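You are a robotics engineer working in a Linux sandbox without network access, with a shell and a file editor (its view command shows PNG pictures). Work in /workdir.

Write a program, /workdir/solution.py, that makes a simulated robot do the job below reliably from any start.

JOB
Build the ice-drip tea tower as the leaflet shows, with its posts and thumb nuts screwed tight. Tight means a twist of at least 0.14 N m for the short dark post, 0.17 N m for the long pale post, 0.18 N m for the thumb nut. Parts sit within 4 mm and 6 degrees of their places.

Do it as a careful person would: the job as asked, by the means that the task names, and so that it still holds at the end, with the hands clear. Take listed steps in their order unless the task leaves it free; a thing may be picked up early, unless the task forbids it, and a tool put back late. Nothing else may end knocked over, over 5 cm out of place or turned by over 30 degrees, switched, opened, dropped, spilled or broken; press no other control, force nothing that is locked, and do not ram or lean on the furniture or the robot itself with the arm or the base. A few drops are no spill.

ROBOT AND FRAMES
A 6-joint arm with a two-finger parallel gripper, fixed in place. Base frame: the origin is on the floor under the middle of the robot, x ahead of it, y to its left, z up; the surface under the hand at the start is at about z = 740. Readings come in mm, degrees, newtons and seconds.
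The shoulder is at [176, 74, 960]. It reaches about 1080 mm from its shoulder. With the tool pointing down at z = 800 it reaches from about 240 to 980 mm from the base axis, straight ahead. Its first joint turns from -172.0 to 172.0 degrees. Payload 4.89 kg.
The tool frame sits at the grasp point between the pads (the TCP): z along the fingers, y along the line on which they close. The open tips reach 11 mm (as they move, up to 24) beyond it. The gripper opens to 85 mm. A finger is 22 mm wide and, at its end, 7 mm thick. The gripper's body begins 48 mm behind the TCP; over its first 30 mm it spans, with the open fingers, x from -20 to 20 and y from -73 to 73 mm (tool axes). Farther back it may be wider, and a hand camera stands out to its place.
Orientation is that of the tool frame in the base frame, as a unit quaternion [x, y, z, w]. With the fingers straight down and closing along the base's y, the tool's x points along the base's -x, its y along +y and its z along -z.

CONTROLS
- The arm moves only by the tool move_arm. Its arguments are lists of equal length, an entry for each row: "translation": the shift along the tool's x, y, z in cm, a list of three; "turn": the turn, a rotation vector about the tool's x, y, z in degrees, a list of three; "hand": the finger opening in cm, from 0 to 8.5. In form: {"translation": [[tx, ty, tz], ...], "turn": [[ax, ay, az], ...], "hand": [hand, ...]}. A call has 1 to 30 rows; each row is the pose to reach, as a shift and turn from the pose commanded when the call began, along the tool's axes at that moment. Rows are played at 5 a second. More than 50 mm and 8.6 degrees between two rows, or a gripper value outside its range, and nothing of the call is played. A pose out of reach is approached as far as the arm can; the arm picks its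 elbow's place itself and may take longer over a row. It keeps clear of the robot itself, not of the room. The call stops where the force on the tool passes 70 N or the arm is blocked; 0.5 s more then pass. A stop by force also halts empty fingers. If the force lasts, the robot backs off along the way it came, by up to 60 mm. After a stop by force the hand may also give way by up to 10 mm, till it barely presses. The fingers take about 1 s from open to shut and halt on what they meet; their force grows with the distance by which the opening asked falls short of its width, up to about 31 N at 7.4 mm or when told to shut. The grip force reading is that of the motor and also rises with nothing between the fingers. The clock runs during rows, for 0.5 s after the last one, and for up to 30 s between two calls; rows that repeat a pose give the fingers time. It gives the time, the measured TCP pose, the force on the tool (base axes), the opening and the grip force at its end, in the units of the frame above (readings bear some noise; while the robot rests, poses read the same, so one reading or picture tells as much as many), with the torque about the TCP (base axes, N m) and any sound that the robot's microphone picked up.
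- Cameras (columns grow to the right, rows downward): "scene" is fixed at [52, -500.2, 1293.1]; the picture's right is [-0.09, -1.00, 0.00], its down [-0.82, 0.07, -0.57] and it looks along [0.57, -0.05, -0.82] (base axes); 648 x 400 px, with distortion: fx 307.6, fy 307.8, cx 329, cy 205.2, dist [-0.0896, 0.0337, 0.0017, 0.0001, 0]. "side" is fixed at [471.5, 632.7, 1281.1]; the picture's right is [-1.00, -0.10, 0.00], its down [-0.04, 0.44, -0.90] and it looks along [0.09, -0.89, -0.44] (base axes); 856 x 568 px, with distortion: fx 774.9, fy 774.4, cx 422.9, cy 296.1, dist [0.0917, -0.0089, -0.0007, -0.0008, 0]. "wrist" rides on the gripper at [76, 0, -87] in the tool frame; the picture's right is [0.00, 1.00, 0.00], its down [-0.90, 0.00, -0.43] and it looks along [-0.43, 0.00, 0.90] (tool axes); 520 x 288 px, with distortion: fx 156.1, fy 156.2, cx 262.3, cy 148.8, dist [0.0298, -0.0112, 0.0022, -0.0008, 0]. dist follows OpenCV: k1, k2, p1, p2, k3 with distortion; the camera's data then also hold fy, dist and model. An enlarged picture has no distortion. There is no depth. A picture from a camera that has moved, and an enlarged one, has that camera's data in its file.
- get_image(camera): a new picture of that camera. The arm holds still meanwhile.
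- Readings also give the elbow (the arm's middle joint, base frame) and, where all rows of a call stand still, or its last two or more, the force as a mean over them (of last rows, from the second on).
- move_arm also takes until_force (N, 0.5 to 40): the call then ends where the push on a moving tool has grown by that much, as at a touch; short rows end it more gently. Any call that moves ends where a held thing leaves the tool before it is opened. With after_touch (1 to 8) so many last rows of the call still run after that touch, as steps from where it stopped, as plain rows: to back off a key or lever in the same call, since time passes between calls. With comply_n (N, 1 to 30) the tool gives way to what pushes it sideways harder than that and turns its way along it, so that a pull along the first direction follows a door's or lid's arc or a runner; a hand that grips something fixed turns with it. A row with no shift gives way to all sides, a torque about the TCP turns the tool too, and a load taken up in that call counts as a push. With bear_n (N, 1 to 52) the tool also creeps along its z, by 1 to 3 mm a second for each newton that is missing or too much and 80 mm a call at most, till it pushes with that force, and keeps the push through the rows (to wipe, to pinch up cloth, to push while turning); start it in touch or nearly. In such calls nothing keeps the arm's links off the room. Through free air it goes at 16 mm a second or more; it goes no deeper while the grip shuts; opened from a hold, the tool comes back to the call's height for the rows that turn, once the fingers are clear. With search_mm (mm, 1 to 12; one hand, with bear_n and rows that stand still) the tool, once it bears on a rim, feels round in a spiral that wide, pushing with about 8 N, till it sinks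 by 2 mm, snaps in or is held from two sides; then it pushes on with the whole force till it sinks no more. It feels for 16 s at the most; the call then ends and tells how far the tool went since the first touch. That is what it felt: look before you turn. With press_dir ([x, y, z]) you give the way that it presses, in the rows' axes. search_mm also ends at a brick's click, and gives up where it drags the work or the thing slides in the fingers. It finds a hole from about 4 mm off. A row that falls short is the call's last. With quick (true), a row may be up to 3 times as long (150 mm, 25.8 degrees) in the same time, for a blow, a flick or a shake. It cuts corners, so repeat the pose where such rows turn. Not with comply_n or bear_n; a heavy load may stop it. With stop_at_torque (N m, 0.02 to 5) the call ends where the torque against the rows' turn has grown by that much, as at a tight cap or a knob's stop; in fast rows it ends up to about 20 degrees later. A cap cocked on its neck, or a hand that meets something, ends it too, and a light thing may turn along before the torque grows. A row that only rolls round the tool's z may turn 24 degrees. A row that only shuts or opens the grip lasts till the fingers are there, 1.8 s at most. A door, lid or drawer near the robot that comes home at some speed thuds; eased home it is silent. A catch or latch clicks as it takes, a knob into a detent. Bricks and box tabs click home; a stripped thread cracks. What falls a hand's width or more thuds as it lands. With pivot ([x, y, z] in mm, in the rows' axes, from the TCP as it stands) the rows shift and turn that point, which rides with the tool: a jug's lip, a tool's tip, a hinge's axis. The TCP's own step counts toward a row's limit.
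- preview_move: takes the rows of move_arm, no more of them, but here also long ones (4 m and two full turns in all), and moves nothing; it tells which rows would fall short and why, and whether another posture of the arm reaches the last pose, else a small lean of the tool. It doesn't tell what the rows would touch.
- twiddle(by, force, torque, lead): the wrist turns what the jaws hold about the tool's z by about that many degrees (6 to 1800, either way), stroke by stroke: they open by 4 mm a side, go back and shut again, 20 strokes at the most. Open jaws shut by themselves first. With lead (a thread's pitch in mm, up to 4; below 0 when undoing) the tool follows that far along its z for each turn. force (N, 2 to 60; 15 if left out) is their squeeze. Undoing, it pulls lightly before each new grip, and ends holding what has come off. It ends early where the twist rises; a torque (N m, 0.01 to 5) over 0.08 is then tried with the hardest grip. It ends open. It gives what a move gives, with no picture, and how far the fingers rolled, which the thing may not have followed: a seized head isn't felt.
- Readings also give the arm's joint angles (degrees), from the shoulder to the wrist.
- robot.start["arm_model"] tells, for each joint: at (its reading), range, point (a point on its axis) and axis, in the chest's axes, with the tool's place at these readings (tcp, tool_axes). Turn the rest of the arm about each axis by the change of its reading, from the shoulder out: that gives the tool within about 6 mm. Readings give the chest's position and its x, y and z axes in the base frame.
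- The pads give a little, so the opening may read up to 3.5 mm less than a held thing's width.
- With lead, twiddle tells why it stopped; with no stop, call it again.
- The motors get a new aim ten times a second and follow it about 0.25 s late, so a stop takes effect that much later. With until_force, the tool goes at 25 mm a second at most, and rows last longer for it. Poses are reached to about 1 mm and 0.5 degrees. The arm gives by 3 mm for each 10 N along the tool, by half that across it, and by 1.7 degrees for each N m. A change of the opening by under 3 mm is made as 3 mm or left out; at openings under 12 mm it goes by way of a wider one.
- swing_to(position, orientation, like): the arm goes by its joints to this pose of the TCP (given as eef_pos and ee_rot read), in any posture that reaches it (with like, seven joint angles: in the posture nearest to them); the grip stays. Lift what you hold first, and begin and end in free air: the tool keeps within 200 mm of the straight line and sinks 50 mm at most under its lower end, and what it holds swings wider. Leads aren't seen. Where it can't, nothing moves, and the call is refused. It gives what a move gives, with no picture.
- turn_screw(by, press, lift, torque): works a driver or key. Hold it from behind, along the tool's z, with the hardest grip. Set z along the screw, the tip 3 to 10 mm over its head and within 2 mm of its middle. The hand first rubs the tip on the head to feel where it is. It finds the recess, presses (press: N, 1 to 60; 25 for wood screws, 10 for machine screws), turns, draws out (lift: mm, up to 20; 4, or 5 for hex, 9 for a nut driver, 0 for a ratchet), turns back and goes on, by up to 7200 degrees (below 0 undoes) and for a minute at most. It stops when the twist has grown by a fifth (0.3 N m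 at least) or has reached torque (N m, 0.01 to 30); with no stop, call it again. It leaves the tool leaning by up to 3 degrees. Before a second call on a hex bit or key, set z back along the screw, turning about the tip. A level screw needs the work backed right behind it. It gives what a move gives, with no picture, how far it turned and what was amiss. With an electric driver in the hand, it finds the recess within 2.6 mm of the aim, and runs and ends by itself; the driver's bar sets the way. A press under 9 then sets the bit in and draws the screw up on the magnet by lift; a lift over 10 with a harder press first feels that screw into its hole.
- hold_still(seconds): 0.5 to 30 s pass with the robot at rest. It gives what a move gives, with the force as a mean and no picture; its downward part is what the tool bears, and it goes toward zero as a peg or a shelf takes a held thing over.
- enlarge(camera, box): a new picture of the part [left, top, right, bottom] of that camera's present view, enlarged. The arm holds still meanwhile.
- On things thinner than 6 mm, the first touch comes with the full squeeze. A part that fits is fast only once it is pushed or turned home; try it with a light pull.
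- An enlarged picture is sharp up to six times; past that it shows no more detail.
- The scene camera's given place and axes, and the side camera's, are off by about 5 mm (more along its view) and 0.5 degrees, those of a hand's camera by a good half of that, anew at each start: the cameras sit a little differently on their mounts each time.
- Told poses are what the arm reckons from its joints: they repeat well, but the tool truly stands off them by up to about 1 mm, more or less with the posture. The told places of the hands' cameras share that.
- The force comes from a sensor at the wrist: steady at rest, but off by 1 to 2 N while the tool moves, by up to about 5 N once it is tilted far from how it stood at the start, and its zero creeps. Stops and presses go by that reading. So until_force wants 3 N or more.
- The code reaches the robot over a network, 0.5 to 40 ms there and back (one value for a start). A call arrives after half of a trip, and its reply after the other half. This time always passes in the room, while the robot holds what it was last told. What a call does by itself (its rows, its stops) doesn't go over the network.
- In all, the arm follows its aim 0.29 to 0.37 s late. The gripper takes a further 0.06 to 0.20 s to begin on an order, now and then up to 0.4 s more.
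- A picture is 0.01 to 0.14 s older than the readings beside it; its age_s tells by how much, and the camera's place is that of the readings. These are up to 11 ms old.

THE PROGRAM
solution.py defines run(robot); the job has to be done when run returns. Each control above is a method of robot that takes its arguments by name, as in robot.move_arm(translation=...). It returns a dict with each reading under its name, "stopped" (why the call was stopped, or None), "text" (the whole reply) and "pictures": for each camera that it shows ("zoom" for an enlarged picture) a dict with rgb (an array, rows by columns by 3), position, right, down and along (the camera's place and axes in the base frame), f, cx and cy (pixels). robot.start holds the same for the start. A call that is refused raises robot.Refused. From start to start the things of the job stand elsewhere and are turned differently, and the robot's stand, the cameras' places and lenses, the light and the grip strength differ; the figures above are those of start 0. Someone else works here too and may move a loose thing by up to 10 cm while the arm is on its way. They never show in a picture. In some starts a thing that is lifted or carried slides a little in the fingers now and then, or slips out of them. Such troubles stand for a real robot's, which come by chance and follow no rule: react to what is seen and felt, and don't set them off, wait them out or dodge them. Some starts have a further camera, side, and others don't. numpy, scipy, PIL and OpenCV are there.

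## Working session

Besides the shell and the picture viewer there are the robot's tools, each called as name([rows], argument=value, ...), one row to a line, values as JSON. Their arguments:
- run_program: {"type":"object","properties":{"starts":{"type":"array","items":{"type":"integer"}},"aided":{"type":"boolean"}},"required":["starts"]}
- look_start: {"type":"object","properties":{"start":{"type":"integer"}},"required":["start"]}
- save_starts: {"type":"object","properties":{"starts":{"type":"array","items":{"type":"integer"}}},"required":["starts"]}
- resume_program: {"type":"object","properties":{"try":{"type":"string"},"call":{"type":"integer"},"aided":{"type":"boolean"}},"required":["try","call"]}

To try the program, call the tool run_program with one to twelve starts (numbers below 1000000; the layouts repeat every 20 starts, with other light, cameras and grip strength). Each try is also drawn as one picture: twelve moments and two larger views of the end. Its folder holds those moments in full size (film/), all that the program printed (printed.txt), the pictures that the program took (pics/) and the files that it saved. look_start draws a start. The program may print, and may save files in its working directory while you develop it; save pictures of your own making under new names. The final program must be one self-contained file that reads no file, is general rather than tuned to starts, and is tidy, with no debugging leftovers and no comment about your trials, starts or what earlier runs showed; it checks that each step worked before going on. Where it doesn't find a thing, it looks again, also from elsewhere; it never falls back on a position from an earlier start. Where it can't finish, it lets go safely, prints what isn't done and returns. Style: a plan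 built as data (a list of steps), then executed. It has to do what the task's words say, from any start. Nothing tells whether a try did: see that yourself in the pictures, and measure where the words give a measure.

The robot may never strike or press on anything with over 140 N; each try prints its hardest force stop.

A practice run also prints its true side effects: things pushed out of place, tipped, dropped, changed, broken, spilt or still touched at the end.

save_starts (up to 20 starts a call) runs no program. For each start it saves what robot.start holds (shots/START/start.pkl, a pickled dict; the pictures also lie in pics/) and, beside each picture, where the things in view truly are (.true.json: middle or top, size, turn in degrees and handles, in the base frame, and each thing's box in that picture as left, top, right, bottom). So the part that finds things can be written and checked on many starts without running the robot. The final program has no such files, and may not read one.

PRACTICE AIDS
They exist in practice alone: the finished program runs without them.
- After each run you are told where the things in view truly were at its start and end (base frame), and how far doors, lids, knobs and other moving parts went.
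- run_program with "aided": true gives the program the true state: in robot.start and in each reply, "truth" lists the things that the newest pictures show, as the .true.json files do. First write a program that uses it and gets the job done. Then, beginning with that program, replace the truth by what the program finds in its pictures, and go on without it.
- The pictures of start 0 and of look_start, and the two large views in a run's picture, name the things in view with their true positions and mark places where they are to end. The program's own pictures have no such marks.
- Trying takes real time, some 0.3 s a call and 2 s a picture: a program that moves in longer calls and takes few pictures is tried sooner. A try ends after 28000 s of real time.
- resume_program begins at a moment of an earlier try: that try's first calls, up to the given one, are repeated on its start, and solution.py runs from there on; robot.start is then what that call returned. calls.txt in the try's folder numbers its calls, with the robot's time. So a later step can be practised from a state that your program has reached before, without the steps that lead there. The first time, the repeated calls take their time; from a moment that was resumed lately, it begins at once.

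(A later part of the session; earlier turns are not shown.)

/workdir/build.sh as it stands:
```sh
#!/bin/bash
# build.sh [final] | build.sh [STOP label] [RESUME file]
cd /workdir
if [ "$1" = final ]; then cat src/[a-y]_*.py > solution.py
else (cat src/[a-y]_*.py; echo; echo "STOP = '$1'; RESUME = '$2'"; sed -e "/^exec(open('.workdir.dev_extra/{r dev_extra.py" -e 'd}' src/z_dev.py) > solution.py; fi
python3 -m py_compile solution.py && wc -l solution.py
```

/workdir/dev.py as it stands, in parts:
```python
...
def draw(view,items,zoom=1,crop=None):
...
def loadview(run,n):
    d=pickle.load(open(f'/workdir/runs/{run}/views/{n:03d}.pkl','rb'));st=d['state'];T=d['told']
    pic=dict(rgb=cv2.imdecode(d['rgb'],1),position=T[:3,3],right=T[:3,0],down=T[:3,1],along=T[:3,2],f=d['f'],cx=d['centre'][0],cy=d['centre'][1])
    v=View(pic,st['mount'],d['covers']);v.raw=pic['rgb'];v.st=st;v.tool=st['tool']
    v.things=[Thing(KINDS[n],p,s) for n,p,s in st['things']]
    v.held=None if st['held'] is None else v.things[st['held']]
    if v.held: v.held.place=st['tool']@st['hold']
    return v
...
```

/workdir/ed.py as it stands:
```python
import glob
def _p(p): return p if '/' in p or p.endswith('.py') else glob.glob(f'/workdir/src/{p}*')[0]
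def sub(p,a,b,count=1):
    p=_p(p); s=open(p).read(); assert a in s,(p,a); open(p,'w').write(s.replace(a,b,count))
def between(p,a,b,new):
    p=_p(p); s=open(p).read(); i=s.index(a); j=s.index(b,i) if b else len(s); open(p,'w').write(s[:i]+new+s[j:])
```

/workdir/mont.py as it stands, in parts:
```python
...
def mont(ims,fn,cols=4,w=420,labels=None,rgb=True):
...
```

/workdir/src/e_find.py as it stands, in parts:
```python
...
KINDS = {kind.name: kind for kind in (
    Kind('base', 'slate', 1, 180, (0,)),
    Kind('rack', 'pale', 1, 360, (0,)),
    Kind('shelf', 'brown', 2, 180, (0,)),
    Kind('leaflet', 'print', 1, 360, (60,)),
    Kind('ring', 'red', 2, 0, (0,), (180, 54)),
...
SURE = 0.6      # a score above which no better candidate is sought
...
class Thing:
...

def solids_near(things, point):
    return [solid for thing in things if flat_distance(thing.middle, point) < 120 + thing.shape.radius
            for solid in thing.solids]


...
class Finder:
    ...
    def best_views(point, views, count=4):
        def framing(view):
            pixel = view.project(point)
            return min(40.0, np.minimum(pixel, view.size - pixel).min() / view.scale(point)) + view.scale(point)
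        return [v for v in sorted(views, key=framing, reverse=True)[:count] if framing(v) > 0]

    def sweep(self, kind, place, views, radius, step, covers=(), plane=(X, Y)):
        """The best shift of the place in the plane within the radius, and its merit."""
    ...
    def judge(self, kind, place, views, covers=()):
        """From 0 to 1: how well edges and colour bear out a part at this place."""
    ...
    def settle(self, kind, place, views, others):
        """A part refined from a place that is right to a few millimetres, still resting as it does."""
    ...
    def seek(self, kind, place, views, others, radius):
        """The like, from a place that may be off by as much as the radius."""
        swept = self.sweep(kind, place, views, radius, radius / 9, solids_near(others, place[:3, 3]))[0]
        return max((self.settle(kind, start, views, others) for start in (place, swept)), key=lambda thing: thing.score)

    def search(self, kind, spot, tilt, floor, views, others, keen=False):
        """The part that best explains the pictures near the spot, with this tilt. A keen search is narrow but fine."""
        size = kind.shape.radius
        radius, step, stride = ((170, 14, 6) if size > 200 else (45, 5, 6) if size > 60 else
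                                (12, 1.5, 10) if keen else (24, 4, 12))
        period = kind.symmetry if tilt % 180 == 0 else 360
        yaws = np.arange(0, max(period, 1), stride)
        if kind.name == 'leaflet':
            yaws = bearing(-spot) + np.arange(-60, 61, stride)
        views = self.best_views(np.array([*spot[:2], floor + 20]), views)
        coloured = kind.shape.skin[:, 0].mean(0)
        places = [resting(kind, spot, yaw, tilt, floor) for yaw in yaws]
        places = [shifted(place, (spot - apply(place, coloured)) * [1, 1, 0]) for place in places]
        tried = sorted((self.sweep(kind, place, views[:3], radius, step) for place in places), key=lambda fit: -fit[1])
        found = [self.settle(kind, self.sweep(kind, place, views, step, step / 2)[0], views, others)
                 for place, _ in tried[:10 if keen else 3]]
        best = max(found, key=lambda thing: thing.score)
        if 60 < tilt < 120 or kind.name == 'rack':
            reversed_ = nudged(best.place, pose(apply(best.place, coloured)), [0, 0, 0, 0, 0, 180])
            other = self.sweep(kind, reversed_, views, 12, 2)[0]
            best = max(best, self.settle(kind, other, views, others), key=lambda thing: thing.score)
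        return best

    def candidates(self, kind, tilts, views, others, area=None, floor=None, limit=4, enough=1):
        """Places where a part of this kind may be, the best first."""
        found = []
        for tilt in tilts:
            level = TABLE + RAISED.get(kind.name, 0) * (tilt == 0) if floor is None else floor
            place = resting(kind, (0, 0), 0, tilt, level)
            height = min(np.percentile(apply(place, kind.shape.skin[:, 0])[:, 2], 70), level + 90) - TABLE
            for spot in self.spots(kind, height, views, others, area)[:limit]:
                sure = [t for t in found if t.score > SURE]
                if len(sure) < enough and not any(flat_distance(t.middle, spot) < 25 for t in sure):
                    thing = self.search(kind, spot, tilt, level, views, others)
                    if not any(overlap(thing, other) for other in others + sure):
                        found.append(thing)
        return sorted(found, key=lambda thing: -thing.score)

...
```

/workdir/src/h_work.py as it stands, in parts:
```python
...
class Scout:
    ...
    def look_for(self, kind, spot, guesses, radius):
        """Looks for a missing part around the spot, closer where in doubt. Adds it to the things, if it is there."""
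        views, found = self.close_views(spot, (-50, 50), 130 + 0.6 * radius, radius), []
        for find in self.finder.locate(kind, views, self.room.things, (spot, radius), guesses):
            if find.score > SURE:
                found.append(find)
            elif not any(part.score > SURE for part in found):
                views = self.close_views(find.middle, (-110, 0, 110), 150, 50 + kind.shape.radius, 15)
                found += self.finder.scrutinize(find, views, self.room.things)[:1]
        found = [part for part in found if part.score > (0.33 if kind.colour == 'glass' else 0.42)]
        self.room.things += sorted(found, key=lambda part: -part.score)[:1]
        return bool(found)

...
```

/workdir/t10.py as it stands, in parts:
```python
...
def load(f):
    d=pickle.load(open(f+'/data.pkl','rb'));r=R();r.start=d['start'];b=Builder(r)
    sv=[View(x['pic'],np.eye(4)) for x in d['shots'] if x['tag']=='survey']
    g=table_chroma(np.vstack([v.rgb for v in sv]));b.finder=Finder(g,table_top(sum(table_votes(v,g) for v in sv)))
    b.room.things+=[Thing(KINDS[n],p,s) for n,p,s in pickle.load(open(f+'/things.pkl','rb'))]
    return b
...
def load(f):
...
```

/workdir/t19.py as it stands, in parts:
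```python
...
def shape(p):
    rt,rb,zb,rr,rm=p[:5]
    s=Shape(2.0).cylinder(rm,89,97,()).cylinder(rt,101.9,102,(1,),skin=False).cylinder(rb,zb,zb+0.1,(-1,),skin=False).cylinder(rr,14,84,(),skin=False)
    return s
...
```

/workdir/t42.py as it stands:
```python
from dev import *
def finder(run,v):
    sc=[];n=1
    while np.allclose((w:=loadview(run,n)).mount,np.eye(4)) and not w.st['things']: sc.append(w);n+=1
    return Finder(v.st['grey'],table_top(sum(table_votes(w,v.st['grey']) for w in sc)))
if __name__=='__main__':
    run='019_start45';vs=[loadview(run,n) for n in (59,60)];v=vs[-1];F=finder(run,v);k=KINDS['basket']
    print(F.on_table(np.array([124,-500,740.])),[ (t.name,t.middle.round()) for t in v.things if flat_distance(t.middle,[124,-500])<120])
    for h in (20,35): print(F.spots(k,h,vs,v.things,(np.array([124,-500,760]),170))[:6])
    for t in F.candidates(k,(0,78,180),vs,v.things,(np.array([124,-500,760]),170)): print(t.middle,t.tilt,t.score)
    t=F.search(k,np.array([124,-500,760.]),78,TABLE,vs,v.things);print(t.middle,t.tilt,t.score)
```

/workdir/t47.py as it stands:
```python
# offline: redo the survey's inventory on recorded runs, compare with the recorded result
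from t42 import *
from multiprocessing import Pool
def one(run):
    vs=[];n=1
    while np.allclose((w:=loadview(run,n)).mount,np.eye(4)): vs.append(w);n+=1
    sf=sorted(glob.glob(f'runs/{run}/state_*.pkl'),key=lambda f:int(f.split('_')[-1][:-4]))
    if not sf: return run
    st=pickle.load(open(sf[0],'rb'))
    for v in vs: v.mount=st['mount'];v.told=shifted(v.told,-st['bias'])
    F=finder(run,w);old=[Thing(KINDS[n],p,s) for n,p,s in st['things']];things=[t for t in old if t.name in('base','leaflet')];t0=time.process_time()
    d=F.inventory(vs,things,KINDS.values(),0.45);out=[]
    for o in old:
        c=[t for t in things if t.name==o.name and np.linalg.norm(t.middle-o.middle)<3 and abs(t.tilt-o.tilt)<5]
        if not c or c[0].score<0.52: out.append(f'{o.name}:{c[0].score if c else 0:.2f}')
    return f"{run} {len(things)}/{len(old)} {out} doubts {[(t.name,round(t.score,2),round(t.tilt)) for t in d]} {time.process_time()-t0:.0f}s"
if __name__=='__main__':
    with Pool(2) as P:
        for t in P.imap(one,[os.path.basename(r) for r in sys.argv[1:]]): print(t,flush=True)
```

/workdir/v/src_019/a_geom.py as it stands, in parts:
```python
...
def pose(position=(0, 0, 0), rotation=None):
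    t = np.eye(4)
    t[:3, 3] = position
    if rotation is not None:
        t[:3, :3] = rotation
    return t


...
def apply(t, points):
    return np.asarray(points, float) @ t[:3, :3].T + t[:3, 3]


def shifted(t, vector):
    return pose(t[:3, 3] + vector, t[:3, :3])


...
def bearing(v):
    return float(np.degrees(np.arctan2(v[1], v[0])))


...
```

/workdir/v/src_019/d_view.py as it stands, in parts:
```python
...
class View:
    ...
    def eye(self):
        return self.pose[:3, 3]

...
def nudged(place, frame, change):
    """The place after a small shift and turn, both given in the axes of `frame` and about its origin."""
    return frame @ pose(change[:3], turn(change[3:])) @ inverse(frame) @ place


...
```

```bash
cd /workdir; cat > t48.py <<'E'
from t42 import *
run='013_start57'
vs=[];n=1
while np.allclose((w:=loadview(run,n)).mount,np.eye(4)): vs.append(w);n+=1
sf=sorted(glob.glob(f'runs/{run}/state_*.pkl'),key=lambda f:int(f.split('_')[-1][:-4]))
st=pickle.load(open(sf[0],'rb'))
for v in vs: v.mount=st['mount'];v.told=shifted(v.told,-st['bias'])
F=finder(run,w);old=[Thing(KINDS[n],p,s) for n,p,s in st['things']];things=[t for t in old if t.name!='leaf funnel']
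print([(t.middle,t.tilt,t.score) for t in old if t.name=='leaf funnel'])
print([(t.middle,t.tilt,t.score) for t in F.candidates(KINDS['leaf funnel'],(0,90,57),vs,things)])
E
python3 t48.py; grep -n "leaf funnel" runs/013_start57/log.txt | cut -c1-200 | head
```

```text
[(array([ 566.94, -686.44,  764.  ]), 90.0, 0.6112299085453295)]
[(array([ 585.9 , -704.12,  764.  ]), 90.0, 0.49973679424716944), (array([ 566.17, -685.83,  765.9 ]), 56.99999999999999, 0.21323112796325364), (array([ 565.04, -684.47,  776.  ]), 0.0, 0.17610299576046173), (array([ 216.31, -859.2 ,  765.9 ]), 57.00000000000001, 0.15889324864104992), (array([ 577.15, -672.93,  776.  ]), 0.0, 0.1373817751856321), (array([ 729.75, -824.14,  776.  ]), 0.0, 0.11247943078600063), (array([ 733.4 , -819.37,  765.9 ]), 56.99999999999999, 0.10872616641429601), (array([ 726.08, -830.26,  764.  ]), 90.0, 0.08960516716275309), (array([ 233.16, -878.38,  764.  ]), 90.0, 0.08610353153246081), (array([ 895.27, -654.37,  776.  ]), 0.0, 0.0816648671374728), (array([ 843.15, -705.92,  764.  ]), 90.0, 0.08043729587467559), (array([ 829.53, -720.83,  765.9 ]), 57.00000000000001, 0.0793631672221444)]
26:[  65.5 c41 p19]      <leaf funnel [ 566.9 -686.4  764. ] tilt90 s0.61>
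229:[ 784.1 c266 p84] > put leaf funnel
230:[ 784.1 c266 p84]  > choose leaf funnel
231:[ 784.1 c266 p84]  < choose (<grasp leaf funnel yaw137 lean0 skew90 open68 along0>,T[ 206.9 -755.3  764. ]) 
232:[ 784.1 c266 p84]  > take <grasp leaf funnel yaw137 lean0 skew90 open68 along0>
233:[ 793.7 c269 p85]     confirm view85 True <leaf funnel [ 566.9 -686.4  764. ] tilt90 s0.62> moved [-0.1  0.   0. ] 0.2 TRUE d[ 0.1 -0.6  0. ] tilt90
234:[ 795.0 c271 p86]     confirm view86 True <leaf funnel [ 567.  -686.3  764. ] tilt90 s0.61> moved [0.1 0.1 0. ] 0.0 TRUE d[-0.  -0.7  0. ] tilt90
236:[ 797.8 c273 p87]     confirm view87 True <leaf funnel [ 567.6 -686.4  764. ] tilt90 s0.72> moved [ 0.6 -0.1  0. ] -0.0 TRUE d[-0.6 -0.6  0. ] tilt90
244:[ 816.9 c284 p88]  > choose leaf funnel
245:[ 816.9 c284 p88]  < choose (<grasp leaf funnel yaw281 lean36 skew54 open68 along0>,T[ 160. -620.  740.]) cpu4.2
```

```bash
cd /workdir; cat >> t48.py <<'E'
k=KINDS['leaf funnel'];b=F.candidates(k,(90,),vs,things)[0];o=[t for t in old if t.name=='leaf funnel'][0]
bv=F.best_views(b.middle,vs);print(len(bv),bearing(b.place[:3,2]),bearing(o.place[:3,2]),F.judge(k,o.place,bv,solids_near(things,o.middle)))
c=k.shape.skin[:,0].mean(0);r=nudged(b.place,pose(apply(b.place,c)),[0,0,0,0,0,180])
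for p in (r,F.sweep(k,r,bv,12,2)[0]):
    t=F.settle(k,p,bv,things);print(Thing(k,p).middle,t.middle,t.score,bearing(t.place[:3,2]))
mont([cv2.resize(draw(w,[(k.shape,p)],4,(b.middle,70)),(400,400)) for p in (b.place,o.place) for w in bv],'v/a.png',cols=len(bv),w=400)
E
python3 t48.py | tail -3
```

```text
4 137.43083575448068 -43.219511513481976 0.6196413293051433
[ 566.83 -686.45  764.  ] [ 566.97 -686.46  764.  ] 0.618775917540832 -43.18277228168311
[ 566.83 -686.45  764.  ] [ 566.97 -686.46  764.  ] 0.618775917540832 -43.18277228168311
```

View /workdir/v/a.png

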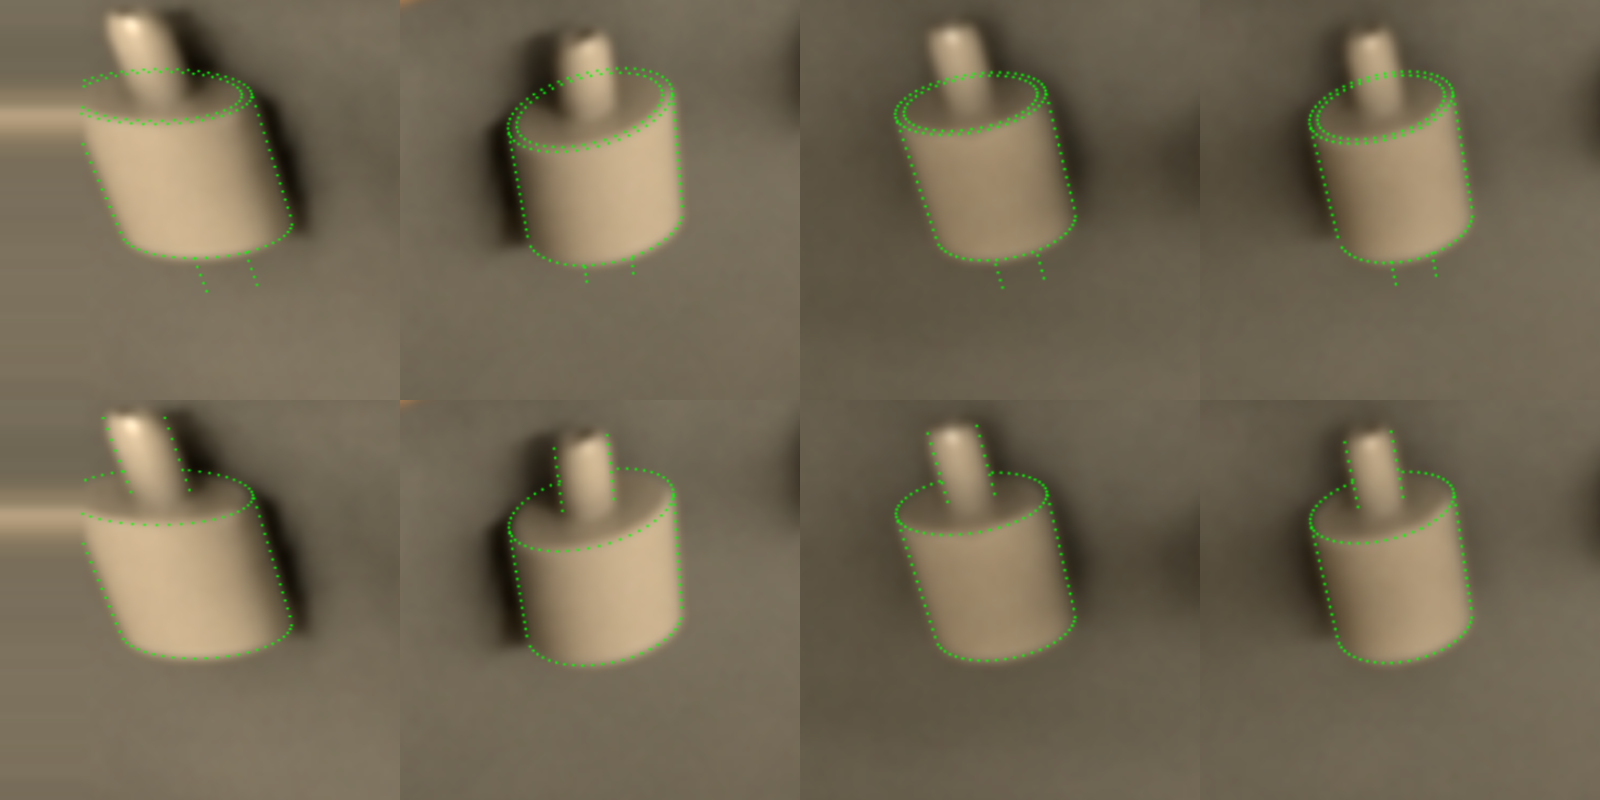

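```bash
cd /workdir; cat > /tmp/e5.py <<'E'
from ed import *
between('e_find', "        best = max(found, key=lambda thing: thing.score)\n        if 60 < tilt", "    def candidates(", '''        best = best_find(found)
        if 60 < tilt < 120 or kind.name == 'rack':
            reversed_ = nudged(best.place, pose(apply(best.place, coloured)), [0, 0, 0, 0, 0, 180])
            best = best_find([best, self.settle(kind, self.sweep(kind, reversed_, views, 12, 2)[0], views, others)])
        if 0.25 < best.score < SURE and size <= 60 and not keen:
            best = best_find([best, self.search(kind, apply(best.place, coloured), tilt, floor, views, others, True)])
        return best

''')
sub('e_find', "        return max((self.settle(kind, start, views, others) for start in (place, swept)), key=lambda thing: thing.score)", "        return best_find(self.settle(kind, start, views, others) for start in (place, swept))")
sub('e_find', "def solids_near(", "def best_find(things):\n    return max(things, key=lambda thing: thing.score)\n\n\ndef solids_near(")
sub('h_work', "        self.room.things += sorted(found, key=lambda part: -part.score)[:1]\n        return bool(found)", "        if found:\n            self.room.things.append(best_find(found))\n        return bool(found)")
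E
PYTHONPATH=/workdir python3 /tmp/e5.py;  timeout 570 python3 t47.py runs/013_start5[267] runs/014_start{42,55,44} runs/015_start{46,50,51,39}; python3 t40.py runs/019_start45 | sed 's/  */ /g' | grep basket
```

```text
013_start52 20/20 ['ice funnel:0.49'] doubts [] 7s
013_start56 19/20 ['ice funnel:0.00'] doubts [('ice funnel', 0.44, 90), ('ice funnel', 0.21, 51), ('ice funnel', 0.19, 180)] 8s
013_start57 19/20 ['beaker:0.51', 'ice funnel:0.00'] doubts [('ice funnel', 0.44, 0), ('ice funnel', 0.22, 180), ('ice funnel', 0.21, 51)] 10s
014_start42 19/20 ['beaker:0.50', 'ice funnel:0.00'] doubts [('ice funnel', 0.4, 0), ('ice funnel', 0.22, 180), ('ice funnel', 0.19, 51)] 13s
014_start55 19/20 ['base:0.45', 'ice funnel:0.00'] doubts [('ice funnel', 0.36, 0), ('ice funnel', 0.22, 180), ('ice funnel', 0.2, 90)] 9s
014_start44 20/20 ['ice funnel:0.49'] doubts [] 12s
015_start46 19/20 ['pale post:0.48', 'beaker:0.48', 'ice funnel:0.00'] doubts [('ice funnel', 0.36, 0), ('ice funnel', 0.28, 180), ('ice funnel', 0.21, 90)] 7s
015_start50 19/20 ['beaker:0.50', 'ice funnel:0.00'] doubts [('ice funnel', 0.43, 0), ('ice funnel', 0.29, 180), ('ice funnel', 0.24, 51)] 13s
015_start51 20/20 ['ice funnel:0.49'] doubts [] 13s
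015_start39 19/20 ['ice funnel:0.00'] doubts [('ice funnel', 0.42, 0), ('ice funnel', 0.24, 180), ('ice funnel', 0.23, 51)] 14s
019_start45 basket [59, 60] FIRST (78, 0.45) NEW (([ 125., -499., 762.]), 78, 0.45) TRUE [(([ 124., -500., 762.]), 79)] 5.4s
019_start45 basket [75, 76] FIRST (78, 0.53) NEW (([ 125., -500., 762.]), 78, 0.53) TRUE [(([ 124., -500., 762.]), 79)] 4.7s
019_start45 basket [77, 78] FIRST (38, 0.2) NEW (([ 815., -672., 779.]), 44, 0.27) TRUE [] 4.3s
019_start45 basket [79, 80] FIRST None NEW None TRUE [] 2.2s
019_start45 basket [94, 95] FIRST (78, 0.24) NEW (([ 125., -500., 762.]), 78, 0.54) TRUE [(([ 124., -500., 762.]), 79)] 4.2s
019_start45 basket [96, 97] FIRST None NEW None TRUE [] 1.9s
019_start45 basket [98, 99] FIRST (65, 0.26) NEW (([ 844., -507., 768.]), 65, 0.27) TRUE [] 3.8s
```

```bash
cd /workdir; rm -f inject.on; ./build.sh
```

```text
2095 solution.py
```

run_program(starts=[61,63,65,70,76,77,78,79], aided=true)

```text
start 61: the program ran to its end; ended at 147 s after 84 calls; force stops 0; side effects: none; picture: runs/020_start61/film.png
truly, at the start (base frame, mm): tower base middle [495.0, -450.0, 757.0], turned -124.0 degrees; glass beaker middle [158.0, -670.0, 773.0], turned -119.0 degrees; tower shelf middle [720.0, -293.0, 757.0], turned -122.0 degrees; seat ring middle [402.0, -371.0, 749.0], turned 139.0 degrees; tower shelf middle [796.0, -341.0, 757.0], turned -122.0 degrees; seat ring middle [625.0, -760.0, 749.0], turned 128.0 degrees; leaf funnel middle [623.0, -530.0, 776.0], turned 10.0 degrees; leaf basket middle [210.0, -916.0, 758.0], turned -164.0 degrees; drip plate middle [325.0, -586.0, 748.0], turned -126.0 degrees; ice funnel middle [556.0, -628.0, 786.0], turned -10.0 degrees; funnel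 lid middle [545.0, -852.0, 748.0], turned 132.0 degrees; valve needle middle [263.0, -819.0, 796.0], turned -136.0 degrees; short dark post middle [803.0, -70.0, 752.0], turned -142.0 degrees; long pale post middle [565.0, -301.0, 797.0], turned -121.0 degrees; thumb nut middle [525.0, -244.0, 748.0], turned 95.0 degrees; short dark post middle [641.0, -111.0, 752.0], turned 0.0 degrees
truly, at the end (base frame, mm): tower base middle [495.0, -449.0, 757.0], turned -123.0 degrees; glass beaker middle [158.0, -670.0, 773.0], turned -119.0 degrees; tower shelf middle [720.0, -293.0, 757.0], turned -122.0 degrees; seat ring middle [402.0, -371.0, 749.0], turned 139.0 degrees; tower shelf middle [796.0, -341.0, 757.0], turned -122.0 degrees; seat ring middle [625.0, -760.0, 749.0], turned 128.0 degrees; leaf funnel middle [623.0, -530.0, 776.0], turned 10.0 degrees; leaf basket middle [210.0, -916.0, 758.0], turned -164.0 degrees; drip plate middle [325.0, -586.0, 748.0], turned -126.0 degrees; ice funnel middle [556.0, -628.0, 786.0], turned -10.0 degrees; funnel lid middle [545.0, -852.0, 748.0], turned 132.0 degrees; valve needle middle [263.0, -819.0, 796.0], turned -136.0 degrees; short dark post middle [536.0, -386.0, 817.0], turned 101.0 degrees; long pale post middle [565.0, -301.0, 797.0], turned -121.0 degrees; thumb nut middle [525.0, -244.0, 748.0], turned 95.0 degrees; short dark post middle [641.0, -111.0, 752.0], turned 0.0 degrees
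first dark post: the arm was stopped (row 3 (row 3: joint 6 at its end (1 is at the shoulder); short by 1.0 mm and 8.0 degrees))
first dark post: the tower is not to be seen
first dark post: the tower is not to be seen
first dark post: the tower is not to be seen
first dark post: the tower is not to be seen
Not done: first dark post, second dark post, beaker, lower shelf, first pale post, second pale post, lower ring, leaf funnel, basket, drip plate, upper shelf, first nut, second nut, upper ring, ice funnel, lid, needle
built 0 t 146.8

start 63: the program ran to its end; ended at 171 s after 99 calls; force stops 0; side effects: none; picture: runs/020_start63/film.png
truly, at the start (base frame, mm): tower base middle [560.0, -373.0, 757.0], turned -48.0 degrees; glass beaker middle [230.0, -256.0, 773.0], turned -12.0 degrees; tower shelf middle [708.0, -52.0, 757.0], turned -152.0 degrees; seat ring middle [139.0, -540.0, 749.0], turned -96.0 degrees; tower shelf middle [751.0, -131.0, 757.0], turned -152.0 degrees; seat ring middle [173.0, -345.0, 749.0], turned -67.0 degrees; leaf funnel middle [450.0, -562.0, 776.0], turned 80.0 degrees; leaf basket middle [397.0, -106.0, 758.0], turned -84.0 degrees; drip plate middle [297.0, -454.0, 748.0], turned -84.0 degrees; ice funnel middle [409.0, -389.0, 786.0], turned -42.0 degrees; funnel lid middle [193.0, -620.0, 748.0], turned 150.0 degrees; valve needle middle [287.0, -604.0, 796.0], turned -135.0 degrees; short dark post middle [644.0, -277.0, 752.0], turned -37.0 degrees; long pale post middle [559.0, -10.0, 797.0], turned -145.0 degrees; thumb nut middle [350.0, -280.0, 748.0], turned 30.0 degrees; short dark post middle [417.0, -220.0, 752.0], turned 12.0 degrees
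truly, at the end (base frame, mm): tower base middle [559.0, -373.0, 757.0], turned -48.0 degrees; glass beaker middle [230.0, -256.0, 773.0], turned -12.0 degrees; tower shelf middle [708.0, -52.0, 757.0], turned -152.0 degrees; seat ring middle [139.0, -540.0, 749.0], turned -96.0 degrees; tower shelf middle [751.0, -131.0, 757.0], turned -152.0 degrees; seat ring middle [173.0, -345.0, 749.0], turned -67.0 degrees; leaf funnel middle [450.0, -562.0, 776.0], turned 80.0 degrees; leaf basket middle [397.0, -106.0, 758.0], turned -84.0 degrees; drip plate middle [297.0, -454.0, 748.0], turned -84.0 degrees; ice funnel middle [409.0, -389.0, 786.0], turned -42.0 degrees; funnel lid middle [193.0, -620.0, 748.0], turned 150.0 degrees; valve needle middle [287.0, -604.0, 796.0], turned -135.0 degrees; short dark post middle [509.0, -318.0, 817.0], turned 42.0 degrees; long pale post middle [559.0, -10.0, 797.0], turned -145.0 degrees; thumb nut middle [350.0, -280.0, 748.0], turned 30.0 degrees; short dark post middle [417.0, -220.0, 752.0], turned 12.0 degrees
first dark post: the arm was stopped (row 3 (row 3: joint 6 at its end (1 is at the shoulder); short by 1.0 mm and 3.0 degrees))
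first dark post: the tower is not to be seen
first dark post: the tower is not to be seen
first dark post: the tower is not to be seen
first dark post: the tower is not to be seen
Not done: first dark post, second dark post, beaker, lower shelf, first pale post, second pale post, lower ring, leaf funnel, basket, drip plate, upper shelf, first nut, second nut, upper ring, ice funnel, lid, needle
built 0 t 171.2

start 65: the program ran to its end; ended at 208 s after 116 calls; force stops 0; side effects: none; picture: runs/020_start65/film.png
truly, at the start (base frame, mm): tower base middle [537.0, -362.0, 757.0], turned -134.0 degrees; glass beaker middle [598.0, -161.0, 773.0], turned 162.0 degrees; tower shelf middle [812.0, -146.0, 757.0], turned -162.0 degrees; seat ring middle [687.0, -399.0, 749.0], turned 88.0 degrees; tower shelf middle [840.0, -232.0, 757.0], turned -162.0 degrees; seat ring middle [228.0, -416.0, 749.0], turned 56.0 degrees; leaf funnel middle [664.0, -551.0, 776.0], turned -5.0 degrees; leaf basket middle [374.0, -430.0, 758.0], turned -113.0 degrees; drip plate middle [186.0, -484.0, 748.0], turned -146.0 degrees; ice funnel middle [284.0, -532.0, 786.0], turned 77.0 degrees; funnel lid middle [321.0, -352.0, 748.0], turned -175.0 degrees; valve needle middle [364.0, -718.0, 796.0], turned -126.0 degrees; short dark post middle [554.0, -91.0, 752.0], turned 15.0 degrees; long pale post middle [697.0, -100.0, 797.0], turned -103.0 degrees; thumb nut middle [745.0, -65.0, 748.0], turned 102.0 degrees; short dark post middle [683.0, -23.0, 752.0], turned -139.0 degrees
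truly, at the end (base frame, mm): tower base middle [537.0, -361.0, 757.0], turned -134.0 degrees; glass beaker middle [598.0, -161.0, 773.0], turned 162.0 degrees; tower shelf middle [812.0, -146.0, 757.0], turned -162.0 degrees; seat ring middle [687.0, -399.0, 749.0], turned 88.0 degrees; tower shelf middle [840.0, -232.0, 757.0], turned -162.0 degrees; seat ring middle [228.0, -416.0, 749.0], turned 56.0 degrees; leaf funnel middle [664.0, -551.0, 776.0], turned -5.0 degrees; leaf basket middle [374.0, -430.0, 758.0], turned -113.0 degrees; drip plate middle [186.0, -484.0, 748.0], turned -146.0 degrees; ice funnel middle [284.0, -532.0, 786.0], turned 77.0 degrees; funnel lid middle [321.0, -352.0, 748.0], turned -175.0 degrees; valve needle middle [364.0, -718.0, 796.0], turned -126.0 degrees; short dark post middle [554.0, -91.0, 752.0], turned 15.0 degrees; long pale post middle [697.0, -100.0, 797.0], turned -103.0 degrees; thumb nut middle [745.0, -65.0, 748.0], turned 102.0 degrees; short dark post middle [589.0, -308.0, 817.0], turned 166.0 degrees
first dark post: the arm was stopped (row 3 (row 3: joint 6 at its end (1 is at the shoulder); short by 1.0 mm and 6.0 degrees))
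first dark post: the tower is not to be seen
first dark post: the tower is not to be seen
first dark post: the tower is not to be seen
first dark post: the tower is not to be seen
Not done: first dark post, second dark post, beaker, lower shelf, first pale post, second pale post, lower ring, leaf funnel, basket, drip plate, upper shelf, first nut, second nut, upper ring, ice funnel, lid, needle
built 0 t 208.0

start 70: the program ran to its end; ended at 315 s after 146 calls; force stops 0; side effects: none; picture: runs/020_start70/film.png
truly, at the start (base frame, mm): tower base middle [565.0, -383.0, 757.0], turned -133.0 degrees; glass beaker middle [735.0, -417.0, 773.0], turned 19.0 degrees; tower shelf middle [728.0, -167.0, 757.0], turned -147.0 degrees; seat ring middle [584.0, -586.0, 749.0], turned 31.0 degrees; tower shelf middle [778.0, -242.0, 757.0], turned -147.0 degrees; seat ring middle [223.0, -487.0, 749.0], turned -46.0 degrees; leaf funnel middle [324.0, -333.0, 776.0], turned 20.0 degrees; leaf basket middle [172.0, -661.0, 758.0], turned -56.0 degrees; drip plate middle [148.0, -522.0, 748.0], turned 109.0 degrees; ice funnel middle [647.0, -525.0, 786.0], turned 141.0 degrees; funnel lid middle [370.0, -870.0, 748.0], turned 98.0 degrees; valve needle middle [314.0, -606.0, 796.0], turned -114.0 degrees; short dark post middle [801.0, -366.0, 752.0], turned 115.0 degrees; long pale post middle [558.0, -103.0, 797.0], turned -124.0 degrees; thumb nut middle [513.0, -128.0, 748.0], turned -150.0 degrees; short dark post middle [445.0, -264.0, 752.0], turned 146.0 degrees
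truly, at the end (base frame, mm): tower base middle [564.0, -382.0, 757.0], turned -133.0 degrees; glass beaker middle [735.0, -417.0, 773.0], turned 19.0 degrees; tower shelf middle [728.0, -167.0, 757.0], turned -147.0 degrees; seat ring middle [584.0, -586.0, 749.0], turned 31.0 degrees; tower shelf middle [778.0, -242.0, 757.0], turned -147.0 degrees; seat ring middle [223.0, -487.0, 749.0], turned -46.0 degrees; leaf funnel middle [324.0, -333.0, 776.0], turned 20.0 degrees; leaf basket middle [172.0, -661.0, 758.0], turned -56.0 degrees; drip plate middle [148.0, -522.0, 748.0], turned 109.0 degrees; ice funnel middle [647.0, -525.0, 786.0], turned 141.0 degrees; funnel lid middle [370.0, -870.0, 748.0], turned 98.0 degrees; valve needle middle [314.0, -606.0, 796.0], turned -114.0 degrees; short dark post middle [616.0, -328.0, 817.0], turned 107.0 degrees; long pale post middle [558.0, -103.0, 797.0], turned -124.0 degrees; thumb nut middle [513.0, -128.0, 748.0], turned -150.0 degrees; short dark post middle [445.0, -264.0, 752.0], turned 146.0 degrees
first dark post: the arm was stopped (row 3 (row 3: joint 6 at its end (1 is at the shoulder); short by 1.0 mm and 4.0 degrees))
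first dark post: the tower is not to be seen
first dark post: the tower is not to be seen
first dark post: the tower is not to be seen
first dark post: the tower is not to be seen
Not done: first dark post, second dark post, beaker, lower shelf, first pale post, second pale post, lower ring, leaf funnel, basket, drip plate, upper shelf, first nut, second nut, upper ring, ice funnel, lid, needle
built 0 t 315.1

start 76: the program ran to its end; ended at 551 s after 227 calls; force stops 0; side effects: none; picture: runs/020_start76/film.png
truly, at the start (base frame, mm): tower base middle [547.0, -465.0, 757.0], turned -142.0 degrees; glass beaker middle [223.0, -611.0, 773.0], turned 18.0 degrees; tower shelf middle [724.0, -271.0, 757.0], turned -138.0 degrees; seat ring middle [512.0, -317.0, 749.0], turned -166.0 degrees; tower shelf middle [784.0, -337.0, 757.0], turned -138.0 degrees; seat ring middle [143.0, -667.0, 749.0], turned 8.0 degrees; leaf funnel middle [334.0, -568.0, 776.0], turned 129.0 degrees; leaf basket middle [579.0, -631.0, 758.0], turned 154.0 degrees; drip plate middle [366.0, -444.0, 748.0], turned -21.0 degrees; ice funnel middle [513.0, -807.0, 768.0], turned -149.0 degrees; funnel lid middle [299.0, -695.0, 748.0], turned 159.0 degrees; valve needle middle [331.0, -795.0, 796.0], turned -145.0 degrees; short dark post middle [815.0, -447.0, 752.0], turned -134.0 degrees; long pale post middle [589.0, -250.0, 797.0], turned -167.0 degrees; thumb nut middle [674.0, -615.0, 748.0], turned 85.0 degrees; short dark post middle [679.0, -102.0, 752.0], turned 127.0 degrees
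truly, at the end (base frame, mm): tower base middle [547.0, -464.0, 757.0], turned -142.0 degrees; glass beaker middle [547.0, -464.0, 791.0], turned 11.0 degrees; tower shelf middle [724.0, -271.0, 757.0], turned -138.0 degrees; seat ring middle [512.0, -317.0, 749.0], turned -166.0 degrees; tower shelf middle [546.0, -465.0, 847.0], turned 38.0 degrees; seat ring middle [143.0, -667.0, 749.0], turned 8.0 degrees; leaf funnel middle [334.0, -568.0, 776.0], turned 129.0 degrees; leaf basket middle [579.0, -631.0, 758.0], turned 154.0 degrees; drip plate middle [366.0, -444.0, 748.0], turned -21.0 degrees; ice funnel middle [513.0, -807.0, 768.0], turned -149.0 degrees; funnel lid middle [299.0, -695.0, 748.0], turned 159.0 degrees; valve needle middle [331.0, -795.0, 796.0], turned -145.0 degrees; short dark post middle [606.0, -418.0, 813.0], turned 40.0 degrees; long pale post middle [589.0, -250.0, 797.0], turned -167.0 degrees; thumb nut middle [674.0, -615.0, 748.0], turned 85.0 degrees; short dark post middle [487.0, -510.0, 813.0], turned -95.0 degrees
first dark post: no way leads there
first pale post: the arm was stopped (row 3 (row 3: joint 6 at its end (1 is at the shoulder); short by 1.0 mm and 8.0 degrees))
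first pale post: the tower is not to be seen
first pale post: the tower is not to be seen
first pale post: the tower is not to be seen
first pale post: the tower is not to be seen
Not done: first pale post, second pale post, lower ring, leaf funnel, basket, drip plate, upper shelf, first nut, second nut, upper ring, ice funnel, lid, needle
built 4 t 551.2

start 77: the program ran to its end; ended at 425 s after 214 calls; force stops 0; side effects: none; picture: runs/020_start77/film.png
truly, at the start (base frame, mm): tower base middle [609.0, -383.0, 757.0], turned -132.0 degrees; glass beaker middle [696.0, -531.0, 773.0], turned -179.0 degrees; tower shelf middle [767.0, -218.0, 757.0], turned -124.0 degrees; seat ring middle [367.0, -378.0, 749.0], turned 95.0 degrees; tower shelf middle [842.0, -268.0, 757.0], turned -124.0 degrees; seat ring middle [231.0, -493.0, 749.0], turned -167.0 degrees; leaf funnel middle [567.0, -687.0, 764.0], turned -133.0 degrees; leaf basket middle [644.0, -621.0, 758.0], turned 117.0 degrees; drip plate middle [308.0, -613.0, 748.0], turned -5.0 degrees; ice funnel middle [348.0, -473.0, 786.0], turned 127.0 degrees; funnel lid middle [458.0, -806.0, 748.0], turned -70.0 degrees; valve needle middle [393.0, -710.0, 796.0], turned -135.0 degrees; short dark post middle [632.0, -118.0, 752.0], turned -164.0 degrees; long pale post middle [571.0, -163.0, 797.0], turned -138.0 degrees; thumb nut middle [534.0, -241.0, 748.0], turned 167.0 degrees; short dark post middle [972.0, -122.0, 752.0], turned 131.0 degrees
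truly, at the end (base frame, mm): tower base middle [609.0, -383.0, 757.0], turned -132.0 degrees; glass beaker middle [696.0, -531.0, 773.0], turned -179.0 degrees; tower shelf middle [767.0, -218.0, 757.0], turned -124.0 degrees; seat ring middle [367.0, -378.0, 749.0], turned 95.0 degrees; tower shelf middle [842.0, -268.0, 757.0], turned -124.0 degrees; seat ring middle [231.0, -493.0, 749.0], turned -167.0 degrees; leaf funnel middle [567.0, -687.0, 764.0], turned -133.0 degrees; leaf basket middle [644.0, -621.0, 758.0], turned 117.0 degrees; drip plate middle [308.0, -613.0, 748.0], turned -5.0 degrees; ice funnel middle [348.0, -473.0, 786.0], turned 127.0 degrees; funnel lid middle [458.0, -806.0, 748.0], turned -70.0 degrees; valve needle middle [393.0, -710.0, 796.0], turned -135.0 degrees; short dark post middle [559.0, -438.0, 817.0], turned 93.0 degrees; long pale post middle [571.0, -163.0, 797.0], turned -138.0 degrees; thumb nut middle [534.0, -241.0, 748.0], turned 167.0 degrees; short dark post middle [659.0, -327.0, 813.0], turned 50.0 degrees
second dark post: the arm was stopped (stopped in row 14: the held thing left the tool; the commanded pose is now the measured one)
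second dark post: the arm was stopped (stopped in row 6: the held thing left the tool; the commanded pose is now the measured one)
second dark post: the arm was stopped (row 3 (row 3: joint 6 at its end (1 is at the shoulder); short by 1.0 mm and 8.0 degrees))
second dark post: the tower is not to be seen
second dark post: the tower is not to be seen
Not done: second dark post, beaker, lower shelf, first pale post, second pale post, lower ring, leaf funnel, basket, drip plate, upper shelf, first nut, second nut, upper ring, ice funnel, lid, needle
built 1 t 425.4

start 78: the program ran to its end; ended at 137 s after 80 calls; force stops 0; side effects: none; picture: runs/020_start78/film.png
truly, at the start (base frame, mm): tower base middle [469.0, -444.0, 757.0], turned -144.0 degrees; glass beaker middle [371.0, -721.0, 773.0], turned 64.0 degrees; tower shelf middle [629.0, -208.0, 757.0], turned -131.0 degrees; seat ring middle [227.0, -488.0, 749.0], turned 64.0 degrees; tower shelf middle [697.0, -267.0, 757.0], turned -131.0 degrees; seat ring middle [238.0, -593.0, 749.0], turned 39.0 degrees; leaf funnel middle [493.0, -640.0, 776.0], turned 40.0 degrees; leaf basket middle [141.0, -449.0, 758.0], turned -81.0 degrees; drip plate middle [297.0, -443.0, 748.0], turned 141.0 degrees; ice funnel middle [491.0, -796.0, 786.0], turned 113.0 degrees; funnel lid middle [88.0, -662.0, 748.0], turned 48.0 degrees; valve needle middle [217.0, -745.0, 796.0], turned -135.0 degrees; short dark post middle [386.0, -299.0, 752.0], turned -78.0 degrees; long pale post middle [525.0, -294.0, 797.0], turned -152.0 degrees; thumb nut middle [278.0, -344.0, 748.0], turned 135.0 degrees; short dark post middle [468.0, -202.0, 752.0], turned -90.0 degrees
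truly, at the end (base frame, mm): tower base middle [469.0, -444.0, 757.0], turned -143.0 degrees; glass beaker middle [371.0, -721.0, 773.0], turned 64.0 degrees; tower shelf middle [629.0, -208.0, 757.0], turned -131.0 degrees; seat ring middle [227.0, -488.0, 749.0], turned 64.0 degrees; tower shelf middle [697.0, -267.0, 757.0], turned -131.0 degrees; seat ring middle [238.0, -593.0, 749.0], turned 39.0 degrees; leaf funnel middle [493.0, -640.0, 776.0], turned 40.0 degrees; leaf basket middle [141.0, -449.0, 758.0], turned -81.0 degrees; drip plate middle [297.0, -443.0, 748.0], turned 141.0 degrees; ice funnel middle [491.0, -796.0, 786.0], turned 113.0 degrees; funnel lid middle [88.0, -662.0, 748.0], turned 48.0 degrees; valve needle middle [217.0, -745.0, 796.0], turned -135.0 degrees; short dark post middle [386.0, -299.0, 752.0], turned -78.0 degrees; long pale post middle [525.0, -294.0, 797.0], turned -152.0 degrees; thumb nut middle [278.0, -344.0, 748.0], turned 135.0 degrees; short dark post middle [529.0, -400.0, 817.0], turned -83.0 degrees
first dark post: the arm was stopped (row 3 (row 3: joint 6 at its end (1 is at the shoulder); short by 2.0 mm and 5.0 degrees))
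first dark post: the tower is not to be seen
first dark post: the tower is not to be seen
first dark post: the tower is not to be seen
first dark post: the tower is not to be seen
Not done: first dark post, second dark post, beaker, lower shelf, first pale post, second pale post, lower ring, leaf funnel, basket, drip plate, upper shelf, first nut, second nut, upper ring, ice funnel, lid, needle
built 0 t 136.6

start 79: the program ran to its end; ended at 212 s after 88 calls; force stops 0; side effects: none; picture: runs/020_start79/film.png
truly, at the start (base frame, mm): tower base middle [472.0, -366.0, 757.0], turned 58.0 degrees; glass beaker middle [430.0, -639.0, 773.0], turned 57.0 degrees; tower shelf middle [699.0, -163.0, 757.0], turned -143.0 degrees; seat ring middle [116.0, -424.0, 749.0], turned 41.0 degrees; tower shelf middle [752.0, -235.0, 757.0], turned -143.0 degrees; seat ring middle [241.0, -448.0, 749.0], turned 160.0 degrees; leaf funnel middle [659.0, -389.0, 776.0], turned 161.0 degrees; leaf basket middle [208.0, -524.0, 758.0], turned 128.0 degrees; drip plate middle [285.0, -313.0, 748.0], turned -26.0 degrees; ice funnel middle [45.0, -533.0, 786.0], turned 146.0 degrees; funnel lid middle [315.0, -750.0, 748.0], turned -166.0 degrees; valve needle middle [252.0, -639.0, 796.0], turned -135.0 degrees; short dark post middle [479.0, -118.0, 752.0], turned 179.0 degrees; long pale post middle [577.0, -32.0, 797.0], turned -172.0 degrees; thumb nut middle [392.0, -165.0, 748.0], turned 131.0 degrees; short dark post middle [368.0, -262.0, 752.0], turned -77.0 degrees
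truly, at the end (base frame, mm): tower base middle [472.0, -365.0, 757.0], turned 59.0 degrees; glass beaker middle [430.0, -639.0, 773.0], turned 57.0 degrees; tower shelf middle [699.0, -163.0, 757.0], turned -143.0 degrees; seat ring middle [116.0, -424.0, 749.0], turned 41.0 degrees; tower shelf middle [752.0, -235.0, 757.0], turned -143.0 degrees; seat ring middle [241.0, -448.0, 749.0], turned 160.0 degrees; leaf funnel middle [659.0, -389.0, 776.0], turned 161.0 degrees; leaf basket middle [208.0, -524.0, 758.0], turned 128.0 degrees; drip plate middle [285.0, -313.0, 748.0], turned -26.0 degrees; ice funnel middle [45.0, -533.0, 786.0], turned 146.0 degrees; funnel lid middle [315.0, -750.0, 748.0], turned -166.0 degrees; valve needle middle [252.0, -639.0, 796.0], turned -135.0 degrees; short dark post middle [511.0, -301.0, 814.0], turned -173.0 degrees; long pale post middle [577.0, -32.0, 797.0], turned -172.0 degrees; thumb nut middle [392.0, -165.0, 748.0], turned 131.0 degrees; short dark post middle [368.0, -262.0, 752.0], turned -77.0 degrees
first dark post: the arm was stopped (row 3 (row 3: joint 6 at its end (1 is at the shoulder); short by 2.0 mm and 3.0 degrees))
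first dark post: the tower is not to be seen
first dark post: the tower is not to be seen
first dark post: the tower is not to be seen
first dark post: the tower is not to be seen
Not done: first dark post, second dark post, beaker, lower shelf, first pale post, second pale post, lower ring, leaf funnel, basket, drip plate, upper shelf, first nut, second nut, upper ring, ice funnel, lid, needle
built 0 t 211.6
```

```bash
cd /workdir; sed -n '/> put first/,$p' runs/020_start61/log.txt | cut -c1-330 | sed -n '22,60p'; python3 -c "
import pickle;s=pickle.load(open('runs/020_start61/start.pkl','rb'));print(s['arm_model']['range'],s['joint angles'])"; grep -h -A1 twiddle runs/014_start42/log.txt | cut -c1-300 | head -12
```

```text
[  93.2 c60 p24]     confirm view24 True <dark post [801.2 -59.7 788.5] tilt0 s0.82> moved [0.6 0.1 0. ] -0.1 TRUE d[-0.2 -0.3  0.5] tilt0
[  95.8 c62 p24]     . move 1 hand 16.0    [800.6 -60.5 809.8] F [-0.2  0.4 -0.4] op 24.9 27.8 
[  95.8 c62 p24]  < take True 
[  97.1 c63 p24]  > insert first dark post
[ 100.9 c65 p25]     track view25 change [ 0.2 -0.2 -0.2] [-0.6  0.2] sup 0.76 z57.1 tilt0.5 TRUE d[-0.6  0.2  0.4] tilt1
[ 100.9 c65 p25]     tower (view25) True base moved [-0. -0.] 0.01 TRUE d[-0.1 -0.9  0.5] tilt0
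[ 105.0 c67 p25]     . move 20 hand 16.0 {'until_force': 4} stopped in row 12: TOUCH  [ 536.5 -385.6  837.7] F [ 0.2 -0.7 -2.5] op 24.9 27.6 
[ 105.0 c68 p26]     track view26 change [ 0.2 -0.  -0. ] [0.2 0.2] sup 0.77 z28.2 tilt0.1 TRUE d[-0.5  0.2  0.3] tilt0
[ 106.9 c69 p26]    . move 1 hand 27.0    [ 536.5 -385.6  837.7] F [ 0.1 -0.5  0.1] op 26.7 0.1 
[ 108.0 c70 p26]    . move 1 hand 37.0    [ 536.5 -385.6  837.7] F [ 0.  -0.6  0.2] op 36.8 0.1 
[ 108.0 c70 p26]  > screw first dark post <dark post [ 536.5 -386.2  816.7] tilt0 s0.82>
[ 108.0 c71 p27]     member (view27) dark post 0.80 on base [75.4  0.6 28.4] tilt0.0 TRUE d[-0.3  0.   0.1] tilt0
[ 114.2 c73 p27]     !! SHORT row 3 (row 3: joint 6 at its end (1 is at the shoulder); short by 1.0 mm and 8.0 degrees) [ 536.3 -386.4  837.9]
[ 114.2 c73 p27]   !! TROUBLE the arm was stopped (row 3 (row 3: joint 6 at its end (1 is at the shoulder); short by 1.0 mm and 8.0 degrees))
[ 114.2 c73 p27] > recover first dark post
[ 115.5 c74 p27]    . move 1 hand 48.8    [ 536.5 -386.   837.9] F [-0.3  0.1 -0.3] op 48.7 0.2 
[ 116.8 c75 p27]    tower () False base moved [0. 0.] -0.0 TRUE d[-0.1  0.1  0.5] tilt0
[ 116.8 c75 p27]    tower () False base moved [0. 0.] -0.0 TRUE d[-0.1  0.1  0.5] tilt0
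[ 116.8 c75 p27]  !! TROUBLE the tower is not to be seen
[ 116.8 c75 p27] > recover first dark post
[ 123.6 c76 p27]    . move 1 hand 60.7    [ 536.4 -386.   888.5] F [-0.6  0.  -0.3] op 60.9 0.1 
[ 124.5 c77 p27]    tower () False base moved [0. 0.] -0.0 TRUE d[-0.1  0.1  0.5] tilt0
[ 124.5 c77 p27]    tower () False base moved [0. 0.] -0.0 TRUE d[-0.1  0.1  0.5] tilt0
[ 124.5 c77 p27]  !! TROUBLE the tower is not to be seen
[ 124.5 c77 p27] > recover first dark post
[ 130.7 c78 p27]    . move 1 hand 72.9    [ 536.4 -386.   888.5] F [-0.7  0.  -0.4] op 72.8 0.0 
[ 131.6 c79 p27]    tower () False base moved [0. 0.] -0.0 TRUE d[-0.1  0.1  0.5] tilt0
[ 131.6 c79 p27]    tower () False base moved [0. 0.] -0.0 TRUE d[-0.1  0.1  0.5] tilt0
[ 131.6 c79 p27]  !! TROUBLE the tower is not to be seen
[ 131.6 c79 p27] > recover first dark post
[ 138.0 c80 p27]    . move 1 hand 84.8    [ 536.4 -386.   888.5] F [-0.6  0.  -0.2] op 84.7 0.1 
[ 138.9 c81 p27]    tower () False base moved [0. 0.] -0.0 TRUE d[-0.1  0.1  0.5] tilt0
[ 138.9 c81 p27]    tower () False base moved [0. 0.] -0.0 TRUE d[-0.1  0.1  0.5] tilt0
[ 138.9 c81 p27]  !! TROUBLE the tower is not to be seen
[[-170.0, 170.0], [-95.0, 112.0], [0.0, 0.0], [2.0, 164.0], [-66.0, 273.0], [-170.0, 170.0], [-175.0, 175.0]] [-30.6, 2.5, 0.0, 100.1, 102.5, 90.0, -30.7]
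[ 201.6 c90 p35]     . twiddle {'by': 1800, 'force': 20, 'torque': 0.203, 'lead': 1.25} t: 201.6 | eef_pos: [365.9, -374.1, 836.8] | mean force: [-0.06, -0.07, 0.56] | wrist_torque: [-0.02, -0.03, -0.01] | opening: 37.9 | fingers rolled: 880.0 | strokes: 6
[ 238.1 c92 p35]     . twiddle {'by': 1800, 'force': 20, 'torque': 0.203, 'lead': 1.25} t: 238.1 | eef_pos: [365.8, -373.9, 834.5] | mean force: [-0.35, 0.32, -0.04] | wrist_torque: [-0.05, -0.04, -0.01] | opening: 42.5 | fingers rolled: 189.0 | strokes: 4 | stopped: the twist at the wrist rose to t
[ 246.8 c98 p37]    tower (view36,view37) True base moved [0.1 0.2] -0.08 TRUE d[-0.2 -0.1  0.5] tilt0
--
[ 359.5 c134 p47]     . twiddle {'by': 1800, 'force': 20, 'torque': 0.203, 'lead': 1.25} t: 359.5 | eef_pos: [484.6, -465.8, 835.7] | mean force: [0.17, -0.23, 0.18] | wrist_torque: [0.06, 0.03, 0.0] | opening: 37.9 | fingers rolled: 880.0 | strokes: 6
[ 394.5 c136 p47]     . twiddle {'by': 1800, 'force': 20, 'torque': 0.203, 'lead': 1.25} t: 394.5 | eef_pos: [484.9, -465.6, 834.6] | mean force: [0.32, 0.46, 0.34] | wrist_torque: [-0.08, 0.08, 0.0] | opening: 42.5 | fingers rolled: 183.0 | strokes: 4 | stopped: the twist at the wrist rose to the t
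[ 403.7 c142 p49]    tower (view48,view49) True base moved [ 0.3 -0.1] 0.19 TRUE d[0.5 0.  0.5] tilt0
--
[ 566.0 c205 p69]     . twiddle {'by': 1800, 'force': 20, 'torque': 0.2465, 'lead': 1.25} t: 566.0 | eef_pos: [366.2, -374.0, 939.0] | mean force: [-0.01, 0.19, -0.04] | wrist_torque: [0.01, -0.02, 0.0] | opening: 37.9 | fingers rolled: 1079.0 | strokes: 8 | stopped: the twist at the wrist rose to t
[ 576.4 c211 p71]    tower (view70,view71) True base moved [0.2 1.3] 0.21 TRUE d[ 0.2 -1.4  0.5] tilt0
--
[ 667.3 c232 p78]     . twiddle {'by': 1800, 'force': 20, 'torque': 0.2465, 'lead': 1.25} t: 667.3 | eef_pos: [484.7, -465.4, 939.0] | mean force: [0.03, 0.24, 0.02] | wrist_torque: [-0.04, -0.03, 0.0] | opening: 37.9 | fingers rolled: 880.0 | strokes: 6
```

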